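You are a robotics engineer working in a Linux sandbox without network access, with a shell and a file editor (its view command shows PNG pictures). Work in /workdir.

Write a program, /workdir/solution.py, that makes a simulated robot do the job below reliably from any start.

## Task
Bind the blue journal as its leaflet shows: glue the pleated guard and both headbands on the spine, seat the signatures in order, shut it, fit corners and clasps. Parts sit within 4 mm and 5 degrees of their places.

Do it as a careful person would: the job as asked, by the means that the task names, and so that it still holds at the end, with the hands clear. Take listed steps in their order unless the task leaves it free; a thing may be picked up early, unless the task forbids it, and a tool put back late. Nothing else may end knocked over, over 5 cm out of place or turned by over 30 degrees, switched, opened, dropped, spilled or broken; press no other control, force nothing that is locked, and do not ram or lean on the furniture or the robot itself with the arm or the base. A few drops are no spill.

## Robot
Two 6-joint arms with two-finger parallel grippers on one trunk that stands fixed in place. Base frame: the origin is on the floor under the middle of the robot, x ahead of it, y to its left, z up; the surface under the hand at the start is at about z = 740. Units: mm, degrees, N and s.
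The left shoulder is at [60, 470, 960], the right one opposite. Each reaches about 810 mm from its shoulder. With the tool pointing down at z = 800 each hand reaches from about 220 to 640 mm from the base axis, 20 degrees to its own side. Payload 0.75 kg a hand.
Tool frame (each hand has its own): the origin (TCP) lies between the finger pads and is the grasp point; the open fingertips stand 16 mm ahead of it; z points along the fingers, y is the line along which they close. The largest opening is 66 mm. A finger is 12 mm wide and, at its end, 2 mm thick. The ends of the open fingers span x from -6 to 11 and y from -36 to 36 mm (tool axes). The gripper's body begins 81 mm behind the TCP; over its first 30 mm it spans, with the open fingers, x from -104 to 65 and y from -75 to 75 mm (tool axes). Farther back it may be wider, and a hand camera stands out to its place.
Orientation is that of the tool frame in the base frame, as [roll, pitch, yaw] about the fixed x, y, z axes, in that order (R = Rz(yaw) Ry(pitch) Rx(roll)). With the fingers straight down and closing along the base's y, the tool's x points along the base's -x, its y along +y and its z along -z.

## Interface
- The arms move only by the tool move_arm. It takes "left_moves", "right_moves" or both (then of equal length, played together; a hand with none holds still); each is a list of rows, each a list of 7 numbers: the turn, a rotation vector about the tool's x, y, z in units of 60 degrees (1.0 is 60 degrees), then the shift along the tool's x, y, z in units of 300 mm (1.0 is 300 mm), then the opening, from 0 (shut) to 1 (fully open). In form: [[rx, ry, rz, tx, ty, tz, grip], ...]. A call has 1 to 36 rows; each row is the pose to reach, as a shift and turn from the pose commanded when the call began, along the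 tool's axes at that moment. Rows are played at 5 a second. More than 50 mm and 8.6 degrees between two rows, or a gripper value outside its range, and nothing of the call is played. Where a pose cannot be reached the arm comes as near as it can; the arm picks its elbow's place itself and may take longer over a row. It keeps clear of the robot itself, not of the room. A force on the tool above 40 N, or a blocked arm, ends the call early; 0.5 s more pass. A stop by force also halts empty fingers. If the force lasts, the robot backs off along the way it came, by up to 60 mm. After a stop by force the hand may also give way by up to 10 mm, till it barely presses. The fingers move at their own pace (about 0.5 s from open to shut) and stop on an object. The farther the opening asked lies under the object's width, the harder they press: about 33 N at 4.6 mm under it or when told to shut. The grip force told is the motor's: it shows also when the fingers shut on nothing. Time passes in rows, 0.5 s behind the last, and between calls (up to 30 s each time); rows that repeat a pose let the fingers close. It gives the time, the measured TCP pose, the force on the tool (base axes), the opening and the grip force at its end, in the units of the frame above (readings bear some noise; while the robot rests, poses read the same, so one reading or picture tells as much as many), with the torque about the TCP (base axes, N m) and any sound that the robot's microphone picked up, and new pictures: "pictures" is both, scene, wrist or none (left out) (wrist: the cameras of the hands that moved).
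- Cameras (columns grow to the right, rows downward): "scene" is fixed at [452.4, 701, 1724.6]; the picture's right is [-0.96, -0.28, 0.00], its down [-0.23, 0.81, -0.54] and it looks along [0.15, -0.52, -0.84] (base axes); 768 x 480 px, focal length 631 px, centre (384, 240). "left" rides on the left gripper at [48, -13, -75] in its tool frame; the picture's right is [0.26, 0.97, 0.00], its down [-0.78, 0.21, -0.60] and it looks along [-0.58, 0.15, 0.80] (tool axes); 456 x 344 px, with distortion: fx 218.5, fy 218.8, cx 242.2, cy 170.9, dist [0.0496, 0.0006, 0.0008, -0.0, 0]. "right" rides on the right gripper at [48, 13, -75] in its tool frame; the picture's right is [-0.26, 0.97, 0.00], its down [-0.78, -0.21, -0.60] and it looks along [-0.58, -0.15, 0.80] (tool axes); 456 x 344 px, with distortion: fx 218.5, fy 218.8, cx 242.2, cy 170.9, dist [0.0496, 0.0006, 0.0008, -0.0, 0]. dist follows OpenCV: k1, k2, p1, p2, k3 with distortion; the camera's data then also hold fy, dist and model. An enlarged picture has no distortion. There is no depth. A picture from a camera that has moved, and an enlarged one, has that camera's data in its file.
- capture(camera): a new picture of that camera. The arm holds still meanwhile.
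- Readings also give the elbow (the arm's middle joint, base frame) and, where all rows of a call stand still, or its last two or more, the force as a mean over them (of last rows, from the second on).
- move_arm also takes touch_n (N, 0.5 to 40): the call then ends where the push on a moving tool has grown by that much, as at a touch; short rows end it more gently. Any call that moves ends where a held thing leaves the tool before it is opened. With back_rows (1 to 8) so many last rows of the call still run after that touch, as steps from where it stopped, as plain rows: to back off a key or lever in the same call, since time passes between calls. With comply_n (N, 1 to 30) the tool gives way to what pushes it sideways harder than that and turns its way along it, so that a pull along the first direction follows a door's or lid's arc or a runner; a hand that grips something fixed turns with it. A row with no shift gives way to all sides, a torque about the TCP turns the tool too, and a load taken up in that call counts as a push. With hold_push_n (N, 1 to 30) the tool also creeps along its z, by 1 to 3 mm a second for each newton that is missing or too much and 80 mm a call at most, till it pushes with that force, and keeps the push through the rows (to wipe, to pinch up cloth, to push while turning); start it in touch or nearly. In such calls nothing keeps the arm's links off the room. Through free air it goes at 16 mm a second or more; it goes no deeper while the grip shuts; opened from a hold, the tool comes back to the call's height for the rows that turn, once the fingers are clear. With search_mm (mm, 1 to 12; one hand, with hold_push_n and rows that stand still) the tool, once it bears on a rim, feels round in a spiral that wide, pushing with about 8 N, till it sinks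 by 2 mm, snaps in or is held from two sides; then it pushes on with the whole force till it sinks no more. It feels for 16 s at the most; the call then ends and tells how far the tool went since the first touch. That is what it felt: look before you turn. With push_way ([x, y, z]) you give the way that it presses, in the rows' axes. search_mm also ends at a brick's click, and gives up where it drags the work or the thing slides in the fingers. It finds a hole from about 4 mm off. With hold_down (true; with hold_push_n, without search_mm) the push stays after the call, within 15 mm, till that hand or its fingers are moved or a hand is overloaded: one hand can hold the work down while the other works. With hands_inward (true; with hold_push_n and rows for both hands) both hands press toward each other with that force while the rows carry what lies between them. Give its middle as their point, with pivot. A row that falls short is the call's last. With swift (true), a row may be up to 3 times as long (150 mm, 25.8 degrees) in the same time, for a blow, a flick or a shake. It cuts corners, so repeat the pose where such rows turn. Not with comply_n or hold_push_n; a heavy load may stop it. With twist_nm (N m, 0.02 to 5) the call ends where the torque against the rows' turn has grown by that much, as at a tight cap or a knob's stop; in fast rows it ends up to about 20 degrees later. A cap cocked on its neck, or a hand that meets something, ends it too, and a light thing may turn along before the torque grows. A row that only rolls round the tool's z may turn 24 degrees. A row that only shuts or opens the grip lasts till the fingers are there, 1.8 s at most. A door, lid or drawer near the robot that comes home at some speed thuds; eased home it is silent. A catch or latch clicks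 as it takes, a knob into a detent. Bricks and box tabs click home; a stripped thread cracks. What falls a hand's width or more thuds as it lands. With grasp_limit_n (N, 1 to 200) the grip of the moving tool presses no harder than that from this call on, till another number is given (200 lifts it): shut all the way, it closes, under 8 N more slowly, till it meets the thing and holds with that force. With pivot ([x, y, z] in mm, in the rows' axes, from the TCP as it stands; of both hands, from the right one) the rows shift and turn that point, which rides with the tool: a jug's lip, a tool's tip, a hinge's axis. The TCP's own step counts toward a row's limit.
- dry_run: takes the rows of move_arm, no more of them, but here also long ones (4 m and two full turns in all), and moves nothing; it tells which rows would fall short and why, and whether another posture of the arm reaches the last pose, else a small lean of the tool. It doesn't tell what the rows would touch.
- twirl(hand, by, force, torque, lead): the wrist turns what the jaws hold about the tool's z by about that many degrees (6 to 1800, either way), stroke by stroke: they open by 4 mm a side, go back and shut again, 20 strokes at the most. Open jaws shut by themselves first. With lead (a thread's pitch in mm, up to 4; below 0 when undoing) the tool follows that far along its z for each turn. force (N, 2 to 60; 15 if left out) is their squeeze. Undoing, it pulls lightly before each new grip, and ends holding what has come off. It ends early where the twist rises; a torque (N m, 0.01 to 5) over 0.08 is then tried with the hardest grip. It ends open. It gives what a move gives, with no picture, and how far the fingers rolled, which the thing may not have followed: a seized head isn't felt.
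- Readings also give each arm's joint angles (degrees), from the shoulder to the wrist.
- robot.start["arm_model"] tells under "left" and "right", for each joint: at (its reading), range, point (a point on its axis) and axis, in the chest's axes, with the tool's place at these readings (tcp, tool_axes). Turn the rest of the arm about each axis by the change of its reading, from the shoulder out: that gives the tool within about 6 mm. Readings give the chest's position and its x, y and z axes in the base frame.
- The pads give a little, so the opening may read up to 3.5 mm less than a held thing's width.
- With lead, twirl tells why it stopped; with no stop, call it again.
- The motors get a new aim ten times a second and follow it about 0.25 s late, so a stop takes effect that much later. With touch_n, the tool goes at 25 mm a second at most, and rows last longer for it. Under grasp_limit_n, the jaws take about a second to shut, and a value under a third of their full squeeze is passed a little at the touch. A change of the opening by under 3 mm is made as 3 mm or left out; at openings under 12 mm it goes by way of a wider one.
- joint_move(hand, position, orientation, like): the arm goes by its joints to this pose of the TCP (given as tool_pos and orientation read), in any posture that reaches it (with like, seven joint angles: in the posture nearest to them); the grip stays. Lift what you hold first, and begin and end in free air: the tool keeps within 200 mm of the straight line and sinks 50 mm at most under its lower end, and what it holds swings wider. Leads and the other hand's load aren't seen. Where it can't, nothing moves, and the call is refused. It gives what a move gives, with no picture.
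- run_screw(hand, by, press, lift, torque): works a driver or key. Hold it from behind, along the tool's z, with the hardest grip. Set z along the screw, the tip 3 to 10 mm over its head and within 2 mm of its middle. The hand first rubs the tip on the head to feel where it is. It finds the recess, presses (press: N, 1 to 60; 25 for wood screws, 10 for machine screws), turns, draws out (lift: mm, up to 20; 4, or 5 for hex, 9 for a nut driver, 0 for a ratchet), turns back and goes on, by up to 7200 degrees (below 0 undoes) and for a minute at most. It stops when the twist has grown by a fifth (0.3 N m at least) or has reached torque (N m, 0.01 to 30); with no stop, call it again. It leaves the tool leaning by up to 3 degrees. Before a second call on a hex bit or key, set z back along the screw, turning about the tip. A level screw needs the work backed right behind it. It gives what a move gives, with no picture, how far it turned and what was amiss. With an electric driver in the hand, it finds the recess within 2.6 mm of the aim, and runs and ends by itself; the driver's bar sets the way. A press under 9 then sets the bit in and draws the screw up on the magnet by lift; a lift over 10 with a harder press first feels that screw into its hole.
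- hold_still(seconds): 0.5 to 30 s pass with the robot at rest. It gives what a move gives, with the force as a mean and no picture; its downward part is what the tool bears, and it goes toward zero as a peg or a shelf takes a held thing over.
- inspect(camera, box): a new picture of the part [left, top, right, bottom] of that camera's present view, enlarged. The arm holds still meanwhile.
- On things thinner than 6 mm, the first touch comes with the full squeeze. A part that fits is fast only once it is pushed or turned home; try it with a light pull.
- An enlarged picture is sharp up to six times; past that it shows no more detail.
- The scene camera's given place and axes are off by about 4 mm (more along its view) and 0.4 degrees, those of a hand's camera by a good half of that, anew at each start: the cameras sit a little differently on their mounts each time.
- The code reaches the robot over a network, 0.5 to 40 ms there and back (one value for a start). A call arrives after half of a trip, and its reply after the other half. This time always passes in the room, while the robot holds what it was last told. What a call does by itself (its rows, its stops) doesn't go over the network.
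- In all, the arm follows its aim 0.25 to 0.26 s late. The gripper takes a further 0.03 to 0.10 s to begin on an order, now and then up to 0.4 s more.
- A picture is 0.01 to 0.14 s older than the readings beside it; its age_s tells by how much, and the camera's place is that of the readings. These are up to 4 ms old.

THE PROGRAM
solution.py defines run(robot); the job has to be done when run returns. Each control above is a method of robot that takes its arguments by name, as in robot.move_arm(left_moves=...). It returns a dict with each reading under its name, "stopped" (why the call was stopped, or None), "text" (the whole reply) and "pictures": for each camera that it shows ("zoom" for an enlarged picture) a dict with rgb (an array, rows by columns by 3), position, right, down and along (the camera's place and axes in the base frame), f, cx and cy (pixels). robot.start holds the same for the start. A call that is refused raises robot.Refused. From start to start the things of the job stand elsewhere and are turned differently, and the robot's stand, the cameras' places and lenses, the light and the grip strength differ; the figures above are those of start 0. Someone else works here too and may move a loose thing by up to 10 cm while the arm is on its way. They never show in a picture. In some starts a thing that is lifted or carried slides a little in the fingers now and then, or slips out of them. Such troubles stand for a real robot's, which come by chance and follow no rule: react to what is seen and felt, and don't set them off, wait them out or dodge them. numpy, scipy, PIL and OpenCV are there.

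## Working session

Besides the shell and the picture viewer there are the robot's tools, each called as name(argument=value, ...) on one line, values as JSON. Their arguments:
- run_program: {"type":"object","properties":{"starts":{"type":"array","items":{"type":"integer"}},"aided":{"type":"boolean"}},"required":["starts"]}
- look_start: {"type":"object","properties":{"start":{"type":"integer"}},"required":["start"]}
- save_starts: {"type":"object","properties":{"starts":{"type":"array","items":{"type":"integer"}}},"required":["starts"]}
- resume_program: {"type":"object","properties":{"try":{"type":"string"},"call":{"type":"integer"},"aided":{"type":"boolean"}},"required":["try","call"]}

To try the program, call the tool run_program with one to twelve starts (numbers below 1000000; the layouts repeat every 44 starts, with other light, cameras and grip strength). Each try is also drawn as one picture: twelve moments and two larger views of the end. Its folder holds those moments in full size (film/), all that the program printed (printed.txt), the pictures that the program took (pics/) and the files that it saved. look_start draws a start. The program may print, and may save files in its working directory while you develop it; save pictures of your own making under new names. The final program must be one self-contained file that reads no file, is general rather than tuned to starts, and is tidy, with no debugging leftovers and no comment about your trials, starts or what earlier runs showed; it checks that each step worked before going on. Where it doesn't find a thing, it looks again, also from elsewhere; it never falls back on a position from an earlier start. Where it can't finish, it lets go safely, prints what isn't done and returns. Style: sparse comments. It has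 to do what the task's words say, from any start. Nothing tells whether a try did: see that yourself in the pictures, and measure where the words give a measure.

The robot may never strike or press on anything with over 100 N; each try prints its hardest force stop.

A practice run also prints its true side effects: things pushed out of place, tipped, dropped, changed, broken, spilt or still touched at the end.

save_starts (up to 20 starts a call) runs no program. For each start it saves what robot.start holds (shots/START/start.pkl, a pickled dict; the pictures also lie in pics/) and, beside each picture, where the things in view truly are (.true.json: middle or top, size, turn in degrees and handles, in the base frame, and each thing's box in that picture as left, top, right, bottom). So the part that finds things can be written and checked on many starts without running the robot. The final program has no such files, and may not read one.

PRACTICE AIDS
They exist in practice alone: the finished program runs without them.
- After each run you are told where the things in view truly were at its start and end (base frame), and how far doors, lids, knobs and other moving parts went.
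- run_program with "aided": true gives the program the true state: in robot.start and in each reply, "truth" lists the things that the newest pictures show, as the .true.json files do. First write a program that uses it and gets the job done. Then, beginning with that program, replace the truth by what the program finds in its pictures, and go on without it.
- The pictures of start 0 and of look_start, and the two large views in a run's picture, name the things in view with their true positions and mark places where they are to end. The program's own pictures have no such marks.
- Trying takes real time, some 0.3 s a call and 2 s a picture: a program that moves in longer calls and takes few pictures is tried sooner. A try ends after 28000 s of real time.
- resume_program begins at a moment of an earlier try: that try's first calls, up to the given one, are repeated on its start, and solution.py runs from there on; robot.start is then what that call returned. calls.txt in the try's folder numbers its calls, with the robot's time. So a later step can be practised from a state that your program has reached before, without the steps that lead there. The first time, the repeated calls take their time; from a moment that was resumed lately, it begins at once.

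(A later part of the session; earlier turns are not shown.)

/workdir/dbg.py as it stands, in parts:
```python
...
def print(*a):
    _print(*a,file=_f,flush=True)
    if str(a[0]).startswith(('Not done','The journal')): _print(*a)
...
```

View /workdir/runs/058_start42/film.png

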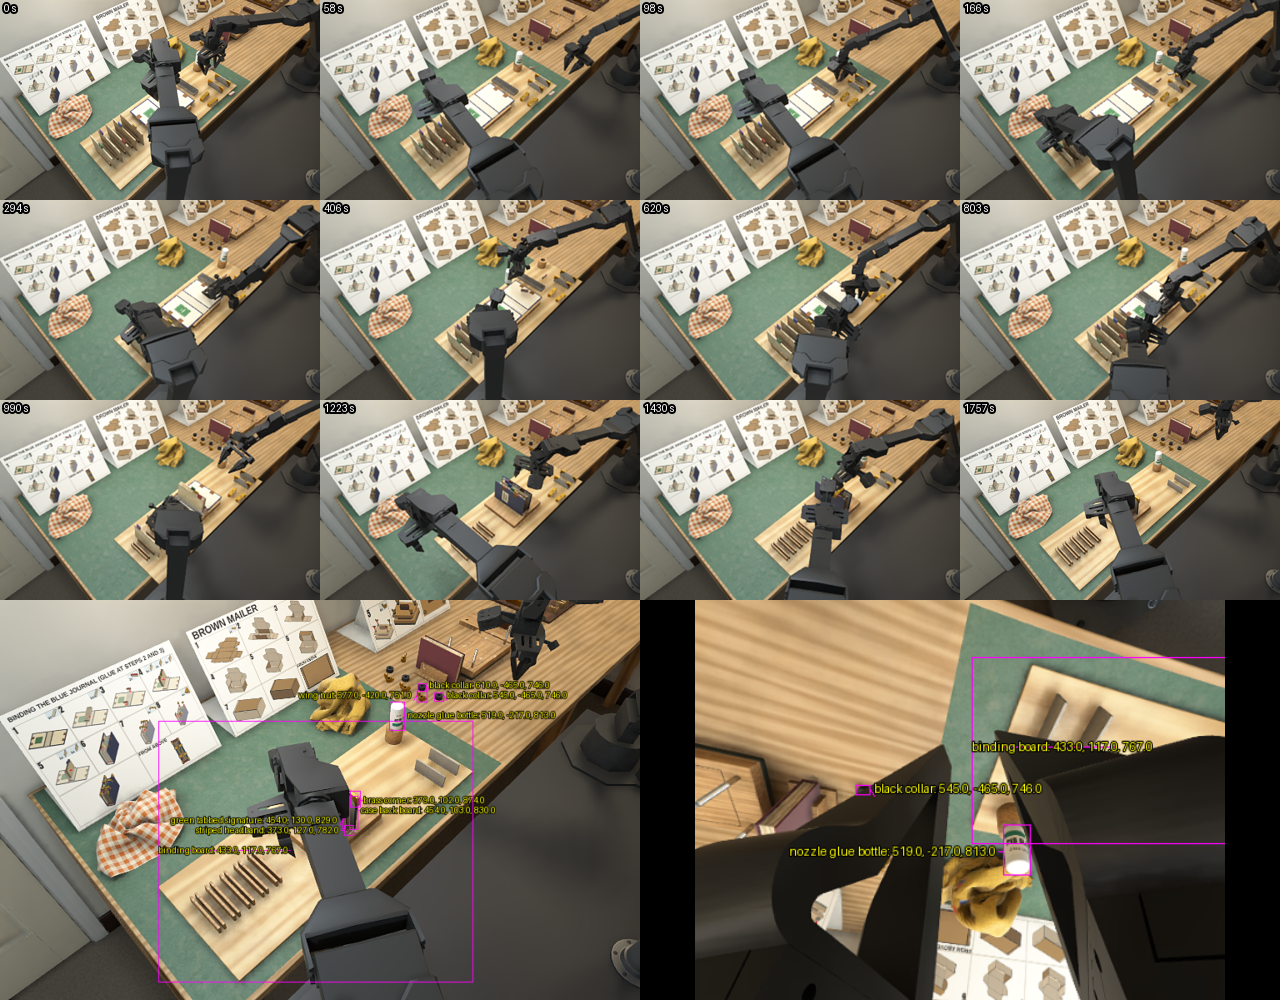

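```bash
cd /workdir && ls runs/058_start41 && ls runs/058_start41/film && ls runs/058_start41/pics | tail -5 && cat t70.py
```

```text
calls.txt
film
film.png
pics
printed.txt
solution.py
00_0s.png
01_52s.png
02_102s.png
03_184s.png
04_292s.png
05_452s.png
06_690s.png
07_849s.png
08_1049s.png
09_1293s.png
10_1593s.png
11_1879s.png
994_zoom.png
995_zoom.json
995_zoom.png
996_zoom.json
996_zoom.png
import pickle,glob,sys,numpy as np
for d in sorted(sum((glob.glob(f'runs/{a}_start*') for a in sys.argv[1:]),[])):
    try: T=pickle.load(open(d+'/truth.pkl','rb'))
    except Exception: continue
    cov=[t for t in T if 'pivot' in t and 'case' in t['name']];g=[t for t in T if 'guard' in t['name']]
    if not cov: continue
    sg=lambda t:1 if 'front' in t['name'] else -1
    a=np.mean([np.arctan2(t['axis'][1]*sg(t),t['axis'][0]*sg(t)) for t in cov])
    K=np.array([t['centre'] for t in T if 'corner' in t['name']])
    if len(K)==4 and K[:,2].min()>850: m=K.mean(0);far=K[:,0]>m[0];v=K[far].mean(0)-K[~far].mean(0);a=(a+np.arctan2(v[1],v[0]))/2
    R=np.array([[np.cos(a),np.sin(a),0],[-np.sin(a),np.cos(a),0],[0,0,1]])
    o=np.mean([np.array(t['pivot'])-23*sg(t)*R[1] for t in cov]+[np.array(t['centre'])+[0,0,2] for t in T if t['name']=='blue journal case'],0)
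    rel=lambda t:R@(np.array(t['centre'])-o)
    f=lambda t,n=(0,0):('%.1f,%.1f'%tuple((rel(t)[:2]-n)*1)).replace('0.','.')+(f"T{t['tilt']}" if t['tilt'] else '')
    S={'red':14.4,'yel':7.2,'gre':0,'blu':-7.2,'pur':-14.4}
    print(d[5:],'G',*[f(t)+' z%.0f'%rel(t)[2] for t in g],'B(out)',*['%.1f,%.1f'%(abs(rel(t)[0])-79.7,rel(t)[1])+(f"T{t['tilt']}" if t['tilt'] else '') for t in T if 'headband' in t['name']],'cov',*[t['now'] for t in cov],
      '| S',*[f(t,(0,S[t['name'][:3]])) for t in T if 'signature' in t['name']],
      '| C',*[f(t,(32*np.sign(rel(t)[0]),0)) for t in T if 'clasp' in t['name']],'| K max %.1f n%d z%s'%(max(np.hypot(*(np.abs(rel(t)[:2])-[74.5,24.3])) for t in T if 'corner' in t['name']),len(K),sorted({round(rel(t)[2]) for t in T if 'corner' in t['name'] or 'clasp' in t['name']})))
```

```bash
cd /workdir && tail -5 runs/058_start42/calls.txt | cut -c1-220; python3 - <<'E'
import glob,cv2,numpy as np,os,re
rows=[]
for s in (42,):
    fs=sorted(glob.glob(f'runs/058_start{s}/pics/*.png'),key=lambda f:int(os.path.basename(f).split('_')[0]))
    print(len(fs),[os.path.basename(f) for f in fs[-12:]])
    ims=[cv2.resize(cv2.imread(f),(456,344)) for f in fs[-9:]]
    cv2.imwrite('v/m.png',np.vstack([np.hstack(ims[i:i+3]) for i in (0,3,6)]))
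E
```

```text
1393 1747.2 s move_arm
1394 1748.5 s move_arm
1395 1751.5 s move_arm
1396 1754.1 s move_arm
1397 1756.8 s move_arm
412 ['1408_zoom.png', '1409_zoom.png', '1410_zoom.png', '1411_zoom.png', '1415_zoom.png', '1416_zoom.png', '1419_zoom.png', '1427_zoom.png', '1428_zoom.png', '1435_zoom.png', '1443_zoom.png', '1444_zoom.png']
```

View /workdir/v/m.png

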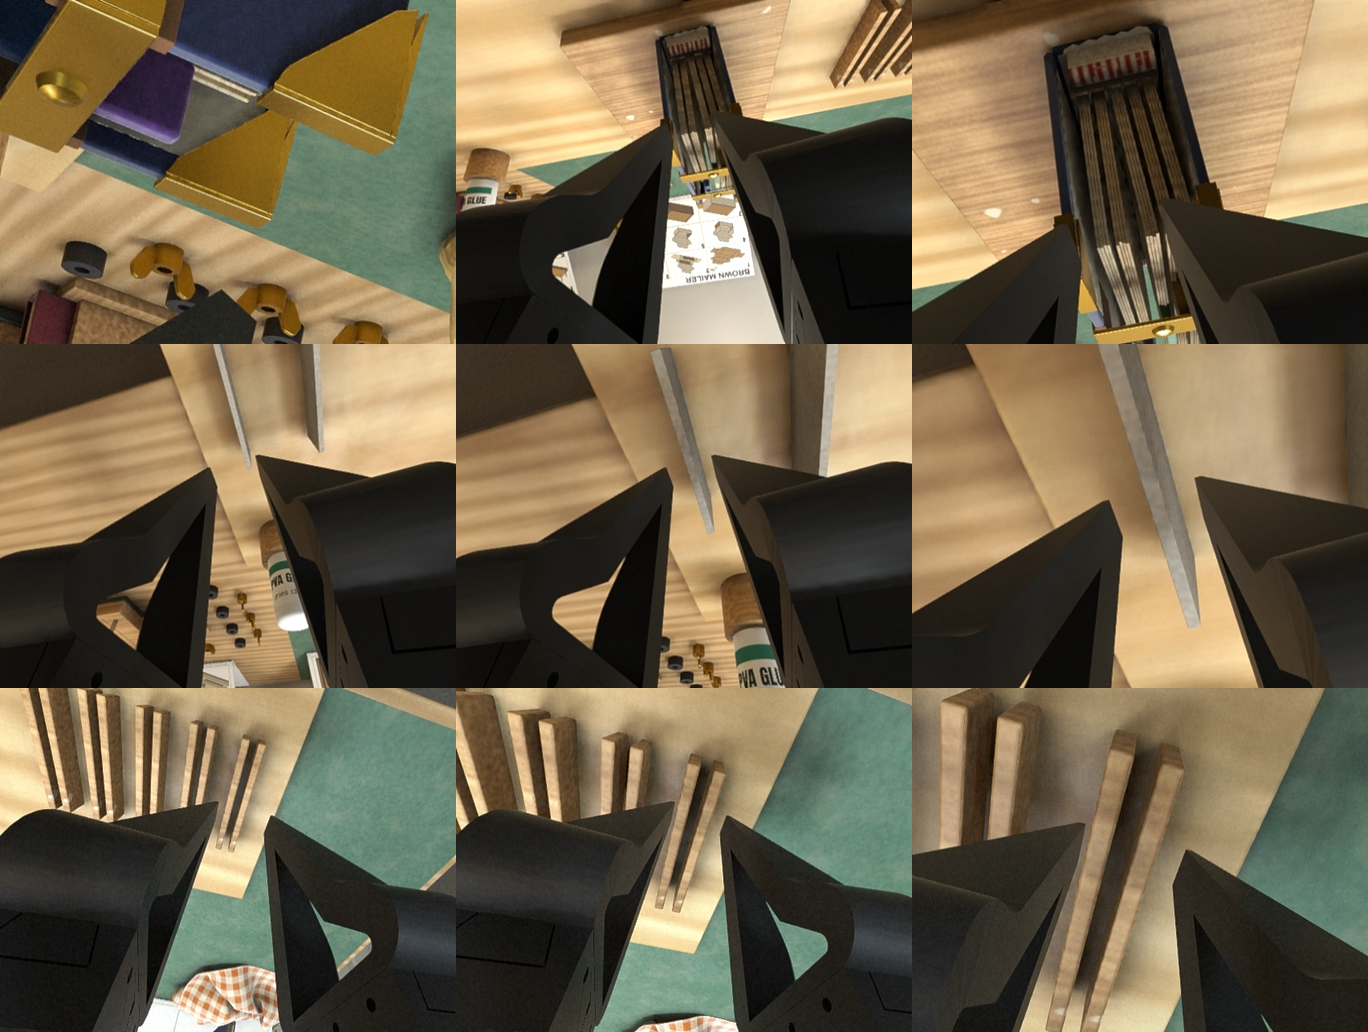

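```bash
cd /workdir && sed -n 1,470p src/i_job.py
```

```text
# ---------------------------------------------------------------- the job

# The lines of glue for each place on the spine, and how far the bottle leans outward there to clear the guard.
BEADS = {'guard': [((-65, 8), (65, 8), 0), ((-65, -8), (65, -8), 0)],
         **{('band', way): [((81 * way, -13), (81 * way, 14), 25 * way)] for way in (1, -1)}}
OPEN_TIME = 250
# How far over its place a headband is at most meant to be let go, for the fingers to clear the guard.
BAND_DROP = {1: 5.5, -1: 3.5}
HALF_TURN = pose(R=rot(180 * Z))
WORKING_REACH = 560
SHUT = 90.3
# Parts that may shift where they sit are too unsure to find a camera by.
NO_MARK = spread(1.2, 1)


def amiss(part, goals):
    """How far a part is from the nearest of its goals, in mm and degrees."""
    return min(((np.linalg.norm(part.middle - apply(T, part.shape.middle)), np.linalg.norm(gap_between(part.T, T)[3:]))
                for T in goals), key=sum)


class Job(Handler):
    def __init__(self, robot):
        super().__init__(robot)
        small = spread((0.7, 0.7, 0.3), 0.7)
        for y, (x, yaw) in product(STANDS, ((-140, 180), (-50, 0))):
            self.add('corner', CORNER, pose([x, y, 14], rot(yaw * Z)), small, spread(0.15, 0.3))
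        self.bottle = self.add('glue bottle', BOTTLE, pose([*HOLDER, DECK + 12.3]), spread((0.7, 0.7, 0.3), (1, 1, 0.01)))
        self.signatures = [self.add(f'{colour} signature', SIGNATURES[colour], pose([-10, y, DECK]),
                                    spread((2, 0.6, 0.05), (3, 0.05, 0.4)), spread((0.4, 0.1, 0.02), (0.4, 0.01, 0.1)))
                           for colour, y in zip(ORDER, RACK)]
        self.home, self.upset, self.glued = None, False, {}
        self.fitted, self.flaws = {}, []

    def steps(self):
        steps = [('finding the binding board', self.begin), ('tidying the parts', partial(self.attempt, self.tidy, 3)),
                 ('laying out guard and headbands', self.lay_out), ('the pleated guard', self.fit_guard)]
        steps += [('a headband', partial(self.fit_band, way)) for way in (1, -1)]
        steps += [(f'the {colour} signature', partial(self.seat, k)) for k, colour in enumerate(ORDER)]
        steps += [(f'shutting the {cover.name}', partial(self.shut, hand, cover)) for hand, cover in zip(self.hands, self.covers)]
        steps += [('squaring the boards', partial(self.square, 89.4))]
        steps += [('a clasp', partial(self.fit_clasp, x)) for x in (32, -32)]
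        steps += [('a corner', partial(self.fit_corner, cover, way)) for cover in self.covers for way in (1, -1)]
        return steps + [('the last squaring of the boards', partial(self.square, 89))]

    # -- getting ready

    def begin(self):
        for hand in self.hands:
            hand.find_mount()
        self.find(self.board, self.marks(), 240, (-8, -4, 0, 4, 8))
        self.park()
        self.find_board(8, (0,))
        self.table.T = self.board.T
        self.read_rack(self.signatures)

    def tidy(self):
        """Parts that would be pushed aside or be hard to get at once the binding board is moved go to free places on it.

        Those behind it can wait."""
        self.put_away()
        self.survey()
        for part in self.things():
            if part in self.parts and part.shape in LOOSE and part.parent is self.board:
                x = apply(part.local, part.shape.middle)[0]
                if not self.settled(part) or (x < -100 and self.cramped(part)):
                    self.rearrange(part, 12 if x > 100 else np.inf)

    def cramped(self, part):
        now, self.board.T = self.board.T, self.berth(self.right)
        plan = self.plan(self.right, part, [part.T])
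        self.board.T = now
        return plan.awkwardness > 5

    def berth(self, hand):
        """A place for the binding board where the hand reaches the spine well."""
        if np.linalg.norm((self.board.p - shoulder(hand.side))[:2]) < WORKING_REACH + 22:
            return self.board.T
        x = max(self.table.p[0] - 115, 365)
        y = shoulder(1)[1] - np.sqrt(WORKING_REACH ** 2 - min(x - shoulder(1)[0], 480) ** 2)
        return pose([x, hand.side * y * (y > 20), LEVEL])

    def station(self, hand):
        if not np.allclose(self.berth(hand), self.board.T):
            self.put_away()
            self.home = self.board.T if self.home is None else self.home
            self.drag(self.berth(hand))

    def spare(self, shape):
        """The parts of that kind that are not fitted yet; one that sits badly comes before the others."""
        parts = [part for part in self.of(shape) if part not in self.fitted.values()]
        return [part for part in parts if part.parent is self.spine] or parts

    def ready(self, shape, goals, count=1):
        """Plans, best first, to bring that many spare parts to one of the goals; awkward parts are laid down afresh."""
        for limit in (6, 9, np.inf, np.inf):
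            self.need({shape} & set(LOOSE))
            plans = sorted(((self.plan(self.right, part, goals, yielding=self.covers * (shape is CLASP)), part) for part in self.spare(shape)),
                           key=lambda option: option[0].cost)[:count]
            awkward = [part for plan, part in plans if plan.awkwardness >= limit or (shape in LOOSE and part.R[2, 2] < 0.999)]
            if plans and not awkward:
                return plans
            if shape in LOOSE and not any(self.rearrange(part) for part in awkward) and limit > 6:
                self.doubt(awkward[0])
        if shape in LOOSE:
            self.slide_back()
            self.tidy()
        raise Trouble('there is no way to take the part')

    def band_goals(self, way, up=0):
        """A headband stands against the guard's end."""
        x = 79.7 + max(way * sum(guard.local[0, 3] for guard in self.of(GUARD) if guard.parent is self.spine), 0)
        return [self.spine.T @ pose([way * x, 0, up]) @ turn for turn in (np.eye(4), HALF_TURN)]

    def guard_goals(self):
        return [self.spine.T, self.spine.T @ HALF_TURN]

    def lay_out(self):
        """Makes sure that guard and headbands can go straight on once the glue is laid."""
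        self.station(self.right)
        self.put_away()
        self.need(LOOSE)
        self.ready(GUARD, self.guard_goals())
        dummy = Body('guard', GUARD, parent=self.spine)
        self.obstacles.append(dummy)
        try:
            self.ready(BAND, self.band_goals(1, BAND_DROP[1]))
            self.ready(BAND, self.band_goals(-1, BAND_DROP[-1]), 2)
        finally:
            self.obstacles.remove(dummy)

    # -- the steps

    def put_away(self, but=None):
        """Puts back what the hands hold, unless it is of that kind."""
        for hand in self.hands:
            part = hand.held
            if part and part.shape is not but:
                self.set_down(hand, self.place_for(hand) if part.shape in LOOSE else part.origin, 40 if part is self.bottle else 24)

    def fetch(self, shape, goals):
        """Gets a part of that kind into the right hand; gives the index of the goal that suits the grip."""
        hand = self.right
        self.station(hand)
        self.put_away(but=shape)
        if hand.held:
            poses = [goal @ inv(hand.held.local) for goal in goals()]
            for k in np.argsort([strain(hand, T) for T in poses]):
                if strain(hand, poses[k]) < 40 and self.room(hand, poses[k], but=[hand.held] + self.covers, most=1) > -1:
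                    return k
            self.put_away()
        plan, part = self.ready(shape, goals())[0]
        self.take(hand, part, plan.grip, *((15, 50) if shape is BOTTLE else ()))
        return plan.goal

    def glue_age(self, place):
        return self.right.reply['clock'] - min(self.glued.get(bead, -np.inf) for bead in BEADS[place])

    def glue(self, places):
        for bead in (bead for place in places for bead in BEADS[place]):
            if self.right.reply['clock'] - self.glued.get(bead, -np.inf) > 70:
                for height in (1.5, 0.7, 0):
                    self.lay_bead(bead, height)
                    laid = self.right.reply['clock']
                    if self.shows_glue(bead):
                        break
                else:
                    self.flaws.append('the glue does not show everywhere')
                self.glued[bead] = laid
        self.put_away()

    def lay_bead(self, bead, height):
        hand, (A, B) = self.right, (np.r_[end, height] for end in bead[:2])
        turns, run = [rot(bead[2] * Y) @ rot(yaw * Z) for yaw in range(0, 360, 15)], 5 * unit(B - A)
        R = turns[self.fetch(BOTTLE, lambda: [self.spine.T @ pose(B, R) for R in turns])]
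        self.bring(hand, lambda: self.spine.T @ pose(A - run, R), 5, self.of(GUARD) * bool(bead[2]), 1.5 * run - 7 * Z)
        at = lambda p: self.spine.T @ pose(p, R) @ inv(self.bottle.local)
        for p in (A - run / 2 + 2.5 * Z, A):
            hand.step(at(p))
            hand.adapt(0.4)
        for p in np.linspace(A, B, int(np.linalg.norm(B - A) / 17) + 2)[1:]:
            hand.line(at(p), 3)
            self.note('down', None, miss=np.r_[p[0] + p[1], hand.tool.p - hand.meant[:3, 3]])
            hand.adapt(0.4)
        hand.shift(25 * Z, 8)
        self.travel(hand, self.hover(hand, at(B - 45 * Y), 35))

    def shows_glue(self, bead):
        """Whether the picture ripples along the bead, as it doesn't on bare paper."""
        def ripples(A, B, pieces):
            lines = np.linspace(A, B, int(2 * np.linalg.norm(B - A))) + np.outer([-2, 0, 2], np.cross(Z, unit(B - A)))[:, None]
            blue = np.log(view.sample(view.project(apply(self.spine.T, lines))[0])[..., 2] + 14)
            return sorted(piece.mean(1).max() for piece in np.array_split(np.abs(blue - cv2.blur(blue, (15, 1))), pieces, 1))

        A, B = (np.r_[end, 1] for end in bead[:2])
        bare = np.array([(A + B) / 2 * [0.7, 0, 0] + [x, 37, 0] for x in (-20, 20)])
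        eyes = self.watch(self.right, apply(self.spine.T, (A + B) / 2), self.right.meant, 70 + 1.3 * max(bead[2], 0))
        spots = [apply(self.spine.T, np.vstack([A, B, bare])), self.bottle.corners]
        view, pieces = self.see(eyes[::-1], self.bottle, [self.spine], spots).views[1], 2 if bead[2] else 5
        self.note('glue', view, bead=1000 * np.array(ripples(A, B, pieces)), bare=1000 * np.array(ripples(*bare, 3)))
        return ripples(A, B, pieces)[(pieces - 1) // 2] > 2 * ripples(*bare, 3)[1] + 0.003

    def fit(self, place, shape, goals, put_on, also=(), drop=0):
        """Fits a part of that kind at one of the goals, which are one and the same place turned about.

        put_on(goal, tries) brings it to where it can be let go, drop over the goal, and tells whether that worked."""
        hand, glued = self.right, place in BEADS
        if place not in self.fitted:
            if glued and self.glue_age(place) > OPEN_TIME - 75:
                self.glue([other for other in BEADS if other not in self.fitted and (other == 'guard') == (place == 'guard')])
            k = self.fetch(shape, lambda: [above(T, drop) for T in goals()])
            part, goal = hand.held, lambda: goals()[k]
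            for tries in range(3):
                if put_on(goal, tries):
                    break
                hand.shift(((goal() @ inv(part.local))[2, 3] + 32 - hand.meant[2, 3]) * Z, 5)
            else:
                raise Trouble(f'the {part.name} did not go on')
            if glued and self.glue_age(place) > OPEN_TIME:
                raise Trouble('the glue has stood too long')
            self.note('letgo', None, part=part, miss=gap_between(part.T, goal()), age=self.glue_age(place) if glued else 0)
            self.spine.cov = self.spine.cov + FLAT * (shape is BAND)
            self.fitted[place] = part
            self.release(hand, self.spine)
            part.T = nudge(goal(), gap_between(part.T, goal()) * [1, 1, 0, 0, 0, 1])
        self.verify(place, goals, also)

    def verify(self, place, goals, also):
        """Looks at how a part sits, and from elsewhere if it seems not to. One that is stuck nearly right has to stay."""
        hand, part, glued = self.right, self.fitted[place], place in BEADS
        landed, tilt = part.local, 0.3 if glued else 1.5
        part.play, part.stray = spread((0.2, 0.2, 0.05), (0.03, 0.03, 0.2)), spread(4, 10)
        for yaw in (70, 35):
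            part.local, part.cov = landed, spread((1, 1, 0.6), (tilt, tilt, 1))
            eyes = self.watch(hand, part.middle, hand.meant, yaw)
            seen = self.look(eyes, [part, self.spine, *also], close_ups(part.shape, [part.T])).share(part)
            mm, degrees = amiss(part, goals())
            self.note('fitted', None, part=part, share=seen, mm=mm, degrees=degrees)
            if part.shape is not GUARD:
                part.cov = NO_MARK
            if seen > 0.3 and mm < 3.7 and degrees < (8 if part.shape is CORNER else 4.7):
                return
            hand.line(self.hover(hand, hand.meant, 25), 10)
        if glued and seen > 0.3 and mm < 8 and degrees < 30:
            return self.flaws.append(f'the {part.name} is not quite in its place')
        del self.fitted[place]
        if seen <= 0.3:
            part.attach(self.board)
            self.doubt(part)
        raise Trouble(f'the {part.name} does not sit right')

    def fit_guard(self):
        hand = self.right

        def put_on(goal, tries):
            """It drops the last bit, so that it lies flat when the glue takes."""
            self.bring(hand, goal, 11)
            for limit in np.linspace(0.4, 1, 6) + tries / 2:
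                miss = hand.settle(above(goal() @ inv(hand.held.local), 5), -7 * Z, tries=1)
                self.note('down', None, miss=np.r_[limit, -miss[:3]])
                if np.linalg.norm(miss * [0.5, 1, 0.2, 0.3, 0.3, 0.6]) < limit:
                    return True
            return False

        self.fit('guard', GUARD, self.guard_goals, put_on, drop=5)
        guard = self.fitted['guard']
        if abs(heading(guard.local)) > 90:
            guard.local = guard.local @ HALF_TURN
        guard.play, guard.stray = spread(0.03, 0.03), spread(1, 1)

    def fit_band(self, way):
        hand, guards = self.right, self.of(GUARD)

        def put_on(goal, tries):
            """It comes down as low as the fingers clear the guard, and a little off that; touching it, it would tip when let go."""
            outward = way * self.spine.R[:, 0]
            at = lambda: pose(np.clip(1 + way * guards[0].local[0, 3], 0, 1) * outward) @ goal() @ inv(hand.held.local)
            self.bring(hand, lambda: pose(2.5 * outward) @ goal(), 21, guards)
            drop = next((up for up in np.arange(4, 7.5, 0.5) if self.room(hand, above(at(), up), but=[hand.held], most=1) > 0.1), 7.5)
            return self.lower(hand, at(), drop) < 4 and self.edge_over(hand, at()) < (1.4, 2, np.inf)[tries]

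        self.fit(('band', way), BAND, lambda: self.band_goals(way), put_on, guards, BAND_DROP[way])

    def slip_on(self, goal, tries, up, cover=None, aside=0 * X):
        """Lowers a corner over that board's edge, or a clasp over both; it draws what it holds upright on the way."""
        hand = self.right
        target = lambda: pose((1 + 0.6 * tries) * aside) @ goal()
        self.bring(hand, target, up, self.covers)
        for board in [cover] if cover else self.covers:
            self.swung(board, SHUT if cover else max(self.angle(board), SHUT))
        return self.lower(hand, target() @ inv(hand.held.local), 0) < 5 + 2 * tries

    def fore_edge(self):
        return np.mean([apply(cover.T, [0, 112.3, -2]) for cover in self.covers], 0)

    def fit_clasp(self, x):
        goals = lambda: [pose(self.fore_edge(), self.spine.R) @ pose(x * X) @ turn for turn in (np.eye(4), HALF_TURN)]
        self.fit(('clasp', x), CLASP, goals, partial(self.slip_on, up=24), self.covers)

    def fit_corner(self, cover, way):
        """It is kept a little off the board's end, where it would jam."""
        place = pose([85 * way, 112, -2], rot(-90 * X) @ rot(90 * (1 - way) * Z))
        self.fit((cover, way), CORNER, lambda: [cover.T @ place], partial(self.slip_on, up=28, cover=cover, aside=way * cover.R[:, 0]), self.covers)
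        self.fitted[cover, way].attach(cover)

    def seat(self, k):
        """One end goes into the pleat first and slides up to the guard's end wall; then the other end fits, too."""
        hand, signature, guard = self.left, self.signatures[k], self.fitted['guard']
        way = 1 if self.spine.local[0, 3] < 0 else -1
        slot = lambda x, z, tilt: guard.T @ pose([way * (73 + x), PITCH * (2 - k), z], rot(way * tilt * Y)) @ pose(-way * 73 * X)
        self.station(hand)
        if signature not in self.fitted:
            if hand.held is not signature:
                plan = self.plan(hand, signature, [slot(0, 6, 2)], lift=45)
                if plan.grip is None:
                    raise Trouble(f'there is no way to take the {signature.name}')
                self.take(hand, signature, plan.grip)
            for last in (False, False, True):
                self.bring(hand, lambda: slot(-3.5, 9.5, 3.5), 14, [guard] * (k == 0), np.array([0, 5.0, -6]))
                for waypoint in ((-3.5, 9.5, 3.5), (1, 9.5, 3.5), (1, 8, 0), (0.5, 5, 0)):
                    hand.step(slot(*waypoint) @ inv(signature.local))
                    blocked = hand.tool.p[2] - hand.meant[2, 3] > 4
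                    if blocked:
                        break
                self.note('seat', None, part=signature, miss=gap_between(signature.T, slot(0, 4.3, 0)))
                if not blocked:
                    break
                hand.shift(25 * Z, 6)
                if last:
                    raise Trouble(f'the {signature.name} does not go in')
            self.fitted[signature] = signature
            self.release(hand, guard)
            signature.cov = spread(1, (3, 1, 1))
        eyes = self.watch(hand, signature.middle, hand.meant)
        fit = self.look(eyes, [signature, self.spine], [signature.corners])
        signature.cov = NO_MARK
        mm, degrees = amiss(signature, [slot(0, 4.3, 0)])
        self.note('seated', None, part=signature, share=fit.share(signature), mm=mm, degrees=degrees, d=gap_between(signature.T, slot(0, 4.3, 0)))
        if mm > 4 or degrees > 5 or fit.share(signature) < 0.3:
            del self.fitted[signature]
            raise Trouble(f'the {signature.name} does not sit right')

    def hinge(self, cover):
        return pose(R=rot(180 * self.covers.index(cover) * Z)) @ pose(23 * Y)

    def angle(self, cover):
        return rotvec((inv(self.hinge(cover)) @ cover.local)[:3, :3])[0]

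    def swung(self, cover, angle):
        cover.cov = cover.cov + cover.play * min((angle - self.angle(cover)) ** 2 / 2, 4)
        cover.local = self.hinge(cover) @ pose(R=rot(angle * X))

    def shut(self, hand, cover):
        """The lower finger of the open hand goes under the board's edge as a ramp and lifts it round."""
        def at(angle, manner, back=0, under=0):
            x, yaw, slope, roll = manner
            R = rot(yaw * hand.side * Z) @ rot(slope * X) @ np.c_[-X, -Z, -Y] @ rot(roll * Z)
            tip = np.array([PINCH[0], -33 * np.sign(R[2, 1]), 16])
            p = rot(angle * X) @ [x * hand.side, 112 if angle < slope else 94, -4] + 18 * R[:, 2] * (angle < slope)
            return self.spine.T @ self.hinge(cover) @ pose(p - R @ tip - back * R[:, 2] - under * Z, R)

        def cost(manner):
            ease = min(hand.ease(at(angle, manner)) for angle in (0, 30, 60, 90))
            room = min(self.room(hand, at(first, manner, back, 3), 66) for back in (0, 15, 30))
            return 80 / max(ease, 0.01) + 3 / max(room, 0.01) + abs(manner[0]) / 30 + manner[1] / 20

        self.station(hand)
        first = min(max(self.angle(cover), 0), 80)
        manner = min(product((0, -20, -50, 20), (0, 15), (35, 40, 45), (0, 180)), key=cost)
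        self.note('shut', None, manner=manner, cost=cost(manner))
        if self.apart(hand, at(90, manner)) < APART:
            self.travel(hand.mate, self.parking(hand.mate, [0]))
        hand.jaws(66)
        self.travel(hand, above(at(first, manner, 35, 3), 30))
        if self.measure_angle(hand, cover) < first - 5 or first + 5 < self.angle(cover) < 80:
            raise Trouble(f'the {cover.name} has swung')
        hand.settle(at(first, manner, 30, 3), tries=2)
        hand.line(at(first, manner, 0, 3), 5)
        out = self.spine.R[:, 1] * hand.side
        for angles in np.array_split(np.linspace(first, 90, int((90 - first) / 2.5) + 2), 3):
            hand.follow([hand.joints_for(at(angle, manner)) for angle in angles])
        hand.step(at(SHUT + 0.3, manner))
        hand.shift(25 * out, 4)
        hand.shift(30 * Z)
        self.swung(cover, 89)
        if self.measure_angle(hand, cover) < 86:
            raise Trouble(f'the {cover.name} is not upright')

    def square(self, least):
        """Boards that lean outward, under that angle, are pressed upright between the fingers."""
        self.station(self.right)
        for slack in (0, 0.4, 1):
            for hand, cover, angle in zip(self.hands, self.covers, self.sight_boards()):
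                if angle < 87.8 and ('clasp', 32) not in self.fitted:
                    self.shut(hand, cover)
            if all(self.angle(cover) > least - slack for cover in self.covers):
                return
            self.press_boards(self.right)
        raise Trouble('the boards do not stay upright')

    def sight_boards(self):
        """Their angles, seen from the end of the journal."""
        T = self.viewpoint(self.right, apply(self.spine.T, [-85, 0, 50]), 190, 45, 0)
        if T is None:
            raise Trouble('the end of the journal cannot be seen')
        self.travel(self.right, T)
        for body in [self.spine] + self.covers:
            body.cov = body.cov + 3 * body.play
        self.look([self.right], [self.spine] + self.covers, [apply(self.spine.T, box((-85, -60), 35, (-6, 116)))])
        self.note('square', None, angles=[self.angle(cover) for cover in self.covers])
        return [self.angle(cover) for cover in self.covers]

    def press_boards(self, hand):
        grip = self.plan(hand, self.spine, [self.spine.T], [Hold((0, 0, 107), Y, 54, 0)], yielding=self.covers).grip
        if grip is None:
            raise Trouble('there is no way to take the boards')
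        at = lambda up: over(self.spine.T @ grip.pose, up)
        hand.jaws(66)
        eyes = self.approach(hand, self.hover(hand, at(0), 30), at(0)[:3, 3], at(0))
        hand.settle(at(20), tries=1)
        self.look(eyes, self.covers, [at(0)[:3, 3] + box(45, 45, 25)])
        hand.settle(pose((self.fore_edge() - self.spine.p) * [1, 1, 0]) @ at(20))
        if self.lower(hand, at(0), 0) < 5:
            for gap in (62, 58.3, 54.6):
                hand.jaws(gap)
        self.note('pressed', None, miss=gap_between(hand.tool.T, at(0)), gap=hand.gap)
        hand.jaws(66)
        hand.line(self.hover(hand, at(0), 35), 6)
        for cover in self.covers:
            self.swung(cover, max(self.angle(cover), SHUT))

    def measure_angle(self, hand, cover):
        fit = self.look([hand], [cover, self.spine], [cover.corners])
        options = [(fit.share(cover), cover.local)]
        for angle in range(0, 96, 4) if fit.share(cover) < 0.45 else ():
            cover.local = self.hinge(cover) @ pose(R=rot(angle * X))
            prior = cover.T, 9 * turned(cover.play, self.spine.R)
            options.append((refine(fit.views, [cover], self.everything(), {cover: prior}).share() - 0.1, cover.local))
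        cover.local = max(options, key=lambda option: option[0])[1]
        self.note('cover', None, share=fit.share(cover), angle=self.angle(cover))
        return self.angle(cover)

    # -- when things go wrong, and at the end

    def withdraw(self, hand):
        """Up and away from the bench, wherever things may now be."""
        if hand.dropped:
            part, hand.held = hand.held, None
            part.attach(self.board)
            if part.shape not in LOOSE:
                part.local, (part.cov, part.play), part.stray = part.origin, part.seating, spread(6, 8)
            self.doubt(part)
        if not hand.held and hand.grip == 0:
            hand.relax()
            hand.jaws(hand.gap + 7)
        hand.step(hand.tool.T)
        if self.bottom(hand, hand.tool.T) < self.top() + 20:
            hand.line(self.hover(hand, hand.meant, 45), 8)
            hand.line(self.raised(hand, hand.meant, self.top() + 25), 18)

    def recover(self):
        for hand in self.hands:
            self.withdraw(hand)
        self.park()
        before, lay, case = self.board.T, self.spine.local, [b for b in self.things() if b.rides(self.spine)]
        self.find_board(130, range(-21, 22, 3), case)
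        if np.abs(gap_between(self.board.T, before)).max() > 5:
            self.unsettle()
```

```bash
cd /workdir && cp solution.py solution_058.py && cat dbg.py && cat build.sh && cat lg && sed -n 470,560p src/i_job.py
```

```text
import pickle, time, io, traceback, os
np.set_printoptions(precision=2,suppress=True,linewidth=190)
DOWNS=[];LOG=[];TAG=['0'];_f=open('log.txt','w');_print=print
def print(*a):
    _print(*a,file=_f,flush=True)
    if str(a[0]).startswith(('Not done','The journal')): _print(*a)
def jpg(rgb,q=93): return cv2.imencode('.jpg',rgb,[1,q])[1]
def overlay(v,edges):
    im=cv2.resize(v.rgb,None,fx=1.5,fy=1.5,interpolation=cv2.INTER_CUBIC) if v.size[0]<600 else v.rgb.copy();S=im.shape[1]/v.size[0]
    for e in edges:
        if e.view is v:
            for (a,b),w in zip(v.project(e.points())[0],e.match(1.0)[1]): cv2.circle(im,(int(((a+.5)*S-.5)*16),int(((b+.5)*S-.5)*16)),16,(0,255,0) if w>.5 else (255,0,255),-1,cv2.LINE_AA,4)
    return im
def keep(name,v,b,edges=None,**k):
    LOG.append(dict(name=f'{len(LOG)}:{TAG[0]}:{name}',pic=dict(jpg=jpg(v.rgb),f=v.f,cx=v.centre[0]+.5,cy=v.centre[1]+.5),cam=v.camera.T.copy(),shown=jpg(overlay(v,edges),80) if edges else None,world=[(x.name,x.T.copy()) for x in b.everything()],**k))
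def dump(): pickle.dump(LOG,open('log.pkl','wb'))
def f6(d): return '['+' '.join(f'{a:.1f}' for a in d)+']'
def fmt(x): return x if isinstance(x,str) else f6(x) if np.ndim(x) else f'{x:.2f}'
def brief(b,p):
    T=inv(b.board.T)@p.T
    return f"{p.name} {f6(apply(T,p.shape.middle))} y{np.degrees(np.arctan2(T[1,1],T[0,1]))%180:.0f} T{np.degrees(np.arccos(min(T[2,2],1))):.0f}"
def _note(self,kind,v,hand=None,**k):
    if kind=='locate':
        if k['share']<.62 or np.abs(k['d'][:3]).max()>5: print('  loc',len(LOG),hand.name,round(k['share'],2),int(k['n']),f6(k['d']))
        if k['share']<=.5: keep('lost',v,self)
    elif kind=='down': DOWNS.append(k['miss'])
    elif kind=='look':
        keep(kind,v,self,k['fit'].edges)
        if k['last']: print(f'  look{len(LOG)-1}',round(k['fit'].share(),2),*[f"| {f.name} {k['fit'].share(f):.2f} {f6(gap_between(f.local,k['was'][f]))}" if isinstance(f,Body) else '| tool '+f6(gap_between(f.T,T)) for f,(T,c) in k['priors'].items()])
    elif kind in('lead','second'):
        es=outline([v],[k['part']],self.things());[e.measure(4) for e in es];keep(kind,v,self,es,spot=k['spot']);print(' ',kind,len(LOG)-1,f"{k['score']:.2f}",f6(k['spot'][:2]),brief(self,k['part']))
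    else:
        p=k.pop('part',None)
        if DOWNS: print('  down',*['%.0f:%.1f,%.1f,%.1f'%tuple(d) for d in DOWNS]);DOWNS.clear()
        if p:
            k['what']=p.name.split()[-1]
            near=[t for t in LATEST if p.name.split()[-1] in t['name'] and np.linalg.norm(t['centre']-p.middle)<25]
            if near:
                t=min(near,key=lambda t:np.linalg.norm(t['centre']-p.middle));k['est']=f"{f6(p.middle)}{f6(rotvec(p.R@rot(-heading(p.T)*Z))[:2])}";k['true']=f"{f6(t['centre'])}y{t['yaw']:.0f}T{t['tilt']}"
        print(' ',kind,*[f'{a}={fmt(x)}' for a,x in k.items()],*(['true',[TRUE[n]['now'] for n in sorted(TRUE)[::-1]]] if TRUE and int(TAG[0])>10 and kind in('cover','square','fitted') else []))
        if v is not None: keep(kind,v,self)
Bench.note=_note
def alltruth(robot):
    out=[]
    for c in('scene','left','right'):
        for t in robot.capture(camera=c).get('truth',[]):
            if not any(t['name']==u['name'] and np.abs(np.subtract(t['centre'],u['centre'])).max()<2 for u in out): out.append(t)
    return out
TRUE={};LATEST=[];DRAG=[0];_drag=Job.drag
def _dragging(b,g):
    DRAG[0]=1
    try: _drag(b,g)
    finally: DRAG[0]=0;TRUE.clear()
Job.drag=_dragging
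_jaws=Hand.jaws
def _jw(h,gap,**o):
    T=h.tool.T;was=h.grip;r=_jaws(h,gap,**o)
    if was==0: print('  opened',f6(gap_between(h.tool.T,T)))
    return r
Hand.jaws=_jw
class Proxy:
    def __init__(s,robot,n=0): s.r=robot;s.n=n;s.start=robot.start;s.Refused=robot.Refused
    def __getattr__(s,k):
        f=getattr(s.r,k)
        def g(**a):
            try: out=f(**a)
            except s.Refused as e: print('  >> REFUSED',k,str(e)[:200]);raise
            s.n+=1
            if out.get('truth'): LATEST[:]=out['truth']
            for t in out.get('truth',[]):
                if 'pivot' in t:
                    o=TRUE.get(t['name']);TRUE[t['name']]=t
                    if o and t['name']=='case front board' and np.abs(np.subtract(o['pivot'],t['pivot'])).max()>4 and not DRAG[0]: print('  >> CASE MOVED',s.n,k,o['pivot'],t['pivot'])
            extra=[x for x in out['text'].split('\n') if x and not x.startswith(('left','right','chest','clock','picture','zoom','stops so far'))] if k in('move_arm','joint_move','hold_still') else []
            if extra or out.get('stopped'): print('  >>',s.n,k,out.get('stopped') or '',' / '.join(extra)[:200])
            return out
        return g
def _shapes():
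    d={k:v for k,v in globals().items() if isinstance(v,Shape)};d.update({'s'+k:v for k,v in SIGNATURES.items()});d.update(f0=FINGERS[0],f1=FINGERS[1]);return d
def save(b,name,**extra):
    names={id(v):k for k,v in _shapes().items()};names[id(b.robot)]='robot';f=io.BytesIO()
    class P(pickle.Pickler):
        def persistent_id(s,o):
            if isinstance(o,type) and o.__name__ in globals() and globals()[o.__name__] is o and o.__module__==Frame.__module__: return 'class:'+o.__name__
            return names.get(id(o))
    st={k:v for k,v in b.robot.start.items() if k!='truth'};st['pictures']={c:{**p,'rgb':np.zeros(p['rgb'].shape[:2]+(0,))} for c,p in st['pictures'].items()}
    for h in b.hands: h.reply={k:v for k,v in h.reply.items() if k not in('pictures','truth')}
    P(f).dump((b.__dict__,st,b.robot.n,extra));open(f'ck_{name}.pkl','wb').write(f.getvalue())
def load(robot,path):
    p=Proxy(robot);d=_shapes();d['robot']=p
    class U(pickle.Unpickler):
        def persistent_load(s,k): return globals()[k[6:]] if k.startswith('class:') else d[k]
    b=object.__new__(Job);b.__dict__,p.start,p.n,extra=U(open('/workdir/runs/'+path,'rb')).load();b.left.read(robot.start) if 'left_tool_pos' in robot.start else 0;return b
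_steps=Job.steps;FIRST=[0];LAST=[99]
def _logged(b):
    def wrap(k,name,step):
        def go():
            TAG[0]=str(k);save(b,f'{k}_{b.robot.n}');print(f"== {k} {name} call {b.robot.n} clock {b.left.reply['clock']:.0f} cpu {time.process_time():.0f}")
            try: step()
            except Trouble as e: print('  at',' < '.join(f'{x.name}:{x.lineno}' for x in traceback.extract_tb(e.__traceback__)[:0:-1][:6]));keep('trouble',b.scene_view(),b);raise
            if k==1: print('  parts',*[brief(b,p)+';' for p in b.parts if p.shape in LOOSE])
        return go
    return [(n,wrap(k,n,s)) for k,(n,s) in enumerate(_steps(b))][FIRST[0]:LAST[0]+1]
Job.steps=_logged
def verdict(b):
    """true end state relative to the case"""
    T=alltruth(b.robot);pickle.dump(T,open('truth.pkl','wb'))
    for t in T: print('  T',t['name'],t['centre'],t.get('yaw'),t.get('tilt'),t.get('now',''))
def finish(b):
    try:
        b.work();print(f"== end clock {b.left.reply['clock']:.0f} cpu {time.process_time():.0f}")
        keep('end',b.scene_view(apply(b.spine.T,box(90,40,(0,120)))),b)
        if AIDED[0]: verdict(b)
    except Exception: print(traceback.format_exc());raise
    finally: dump()
AIDED=[0]
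def run(robot):
    AIDED[0]='truth' in robot.start
    finish(Job(Proxy(robot)))
#!/bin/bash
cd /workdir; cat src/[a-y]_*.py "$@" > solution.py; python3 -m py_compile solution.py
#!/bin/bash
# lg START [grep-regex] [width] [from-regex] [to-regex]: the newest log of that start
d=$(ls -d /workdir/runs/*_start$1 | tail -1); sed -n "/${4:-.}/,/${5:-ZZZZ}/p" $d/log.txt | grep -vE '^  >> [0-9]+ [a-z_]+  stops so far' | sed -E 's/ ?\(the readings are from.*//; s/; the commanded pose.*//; s/-0\.0/0/g; s/([ [])0\.0/\10/g; s/\.00\b//g' | grep -E "${2:-.}" | cut -c1-${3:-200}
            self.unsettle()
        self.find(self.spine, case, 110, range(-30, 31, 5))
        if np.abs(gap_between(self.spine.local, lay)).max() < 3:
            self.spine.local = lay
        self.spine.cov = self.spine.cov + self.spine.play
        self.upset = False

    def attempt(self, step, tries=5):
        for _ in range(tries):
            try:
                if self.upset:
                    self.recover()
                step()
                return True
            except (Trouble, self.robot.Refused, ValueError, LookupError) as trouble:
                print(f'Trouble: {trouble}')
                self.upset = True
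        return False

    def slide_back(self):
        self.put_away()
        if self.home is not None and np.abs(gap_between(self.home, self.board.T)).max() > 15:
            self.drag(self.home)

    def let_go(self):
        """The last resort: what a hand still holds is lowered where it was taken."""
        for hand in self.hands:
            if hand.held:
                T = self.board.T @ hand.held.taken
                self.travel(hand, self.hover(hand, T, 40))
                self.lower(hand, T, 0)
                self.release(hand, self.board)

    def work(self):
        steps, undone = self.steps(), []
        for k, (_, step) in enumerate(steps):
            if not self.attempt(step):
                undone = [name for name, _ in steps[k:]]
                break
        if not self.attempt(self.slide_back, 3):
            undone.append('putting things back')
            self.upset = False
            self.attempt(self.let_go, 2)
        self.attempt(self.park, 2)
        undone += self.flaws
        print('Not done: ' + '; '.join(undone) if undone else 'The journal is bound.')


def run(robot):
    Job(robot).work()
```

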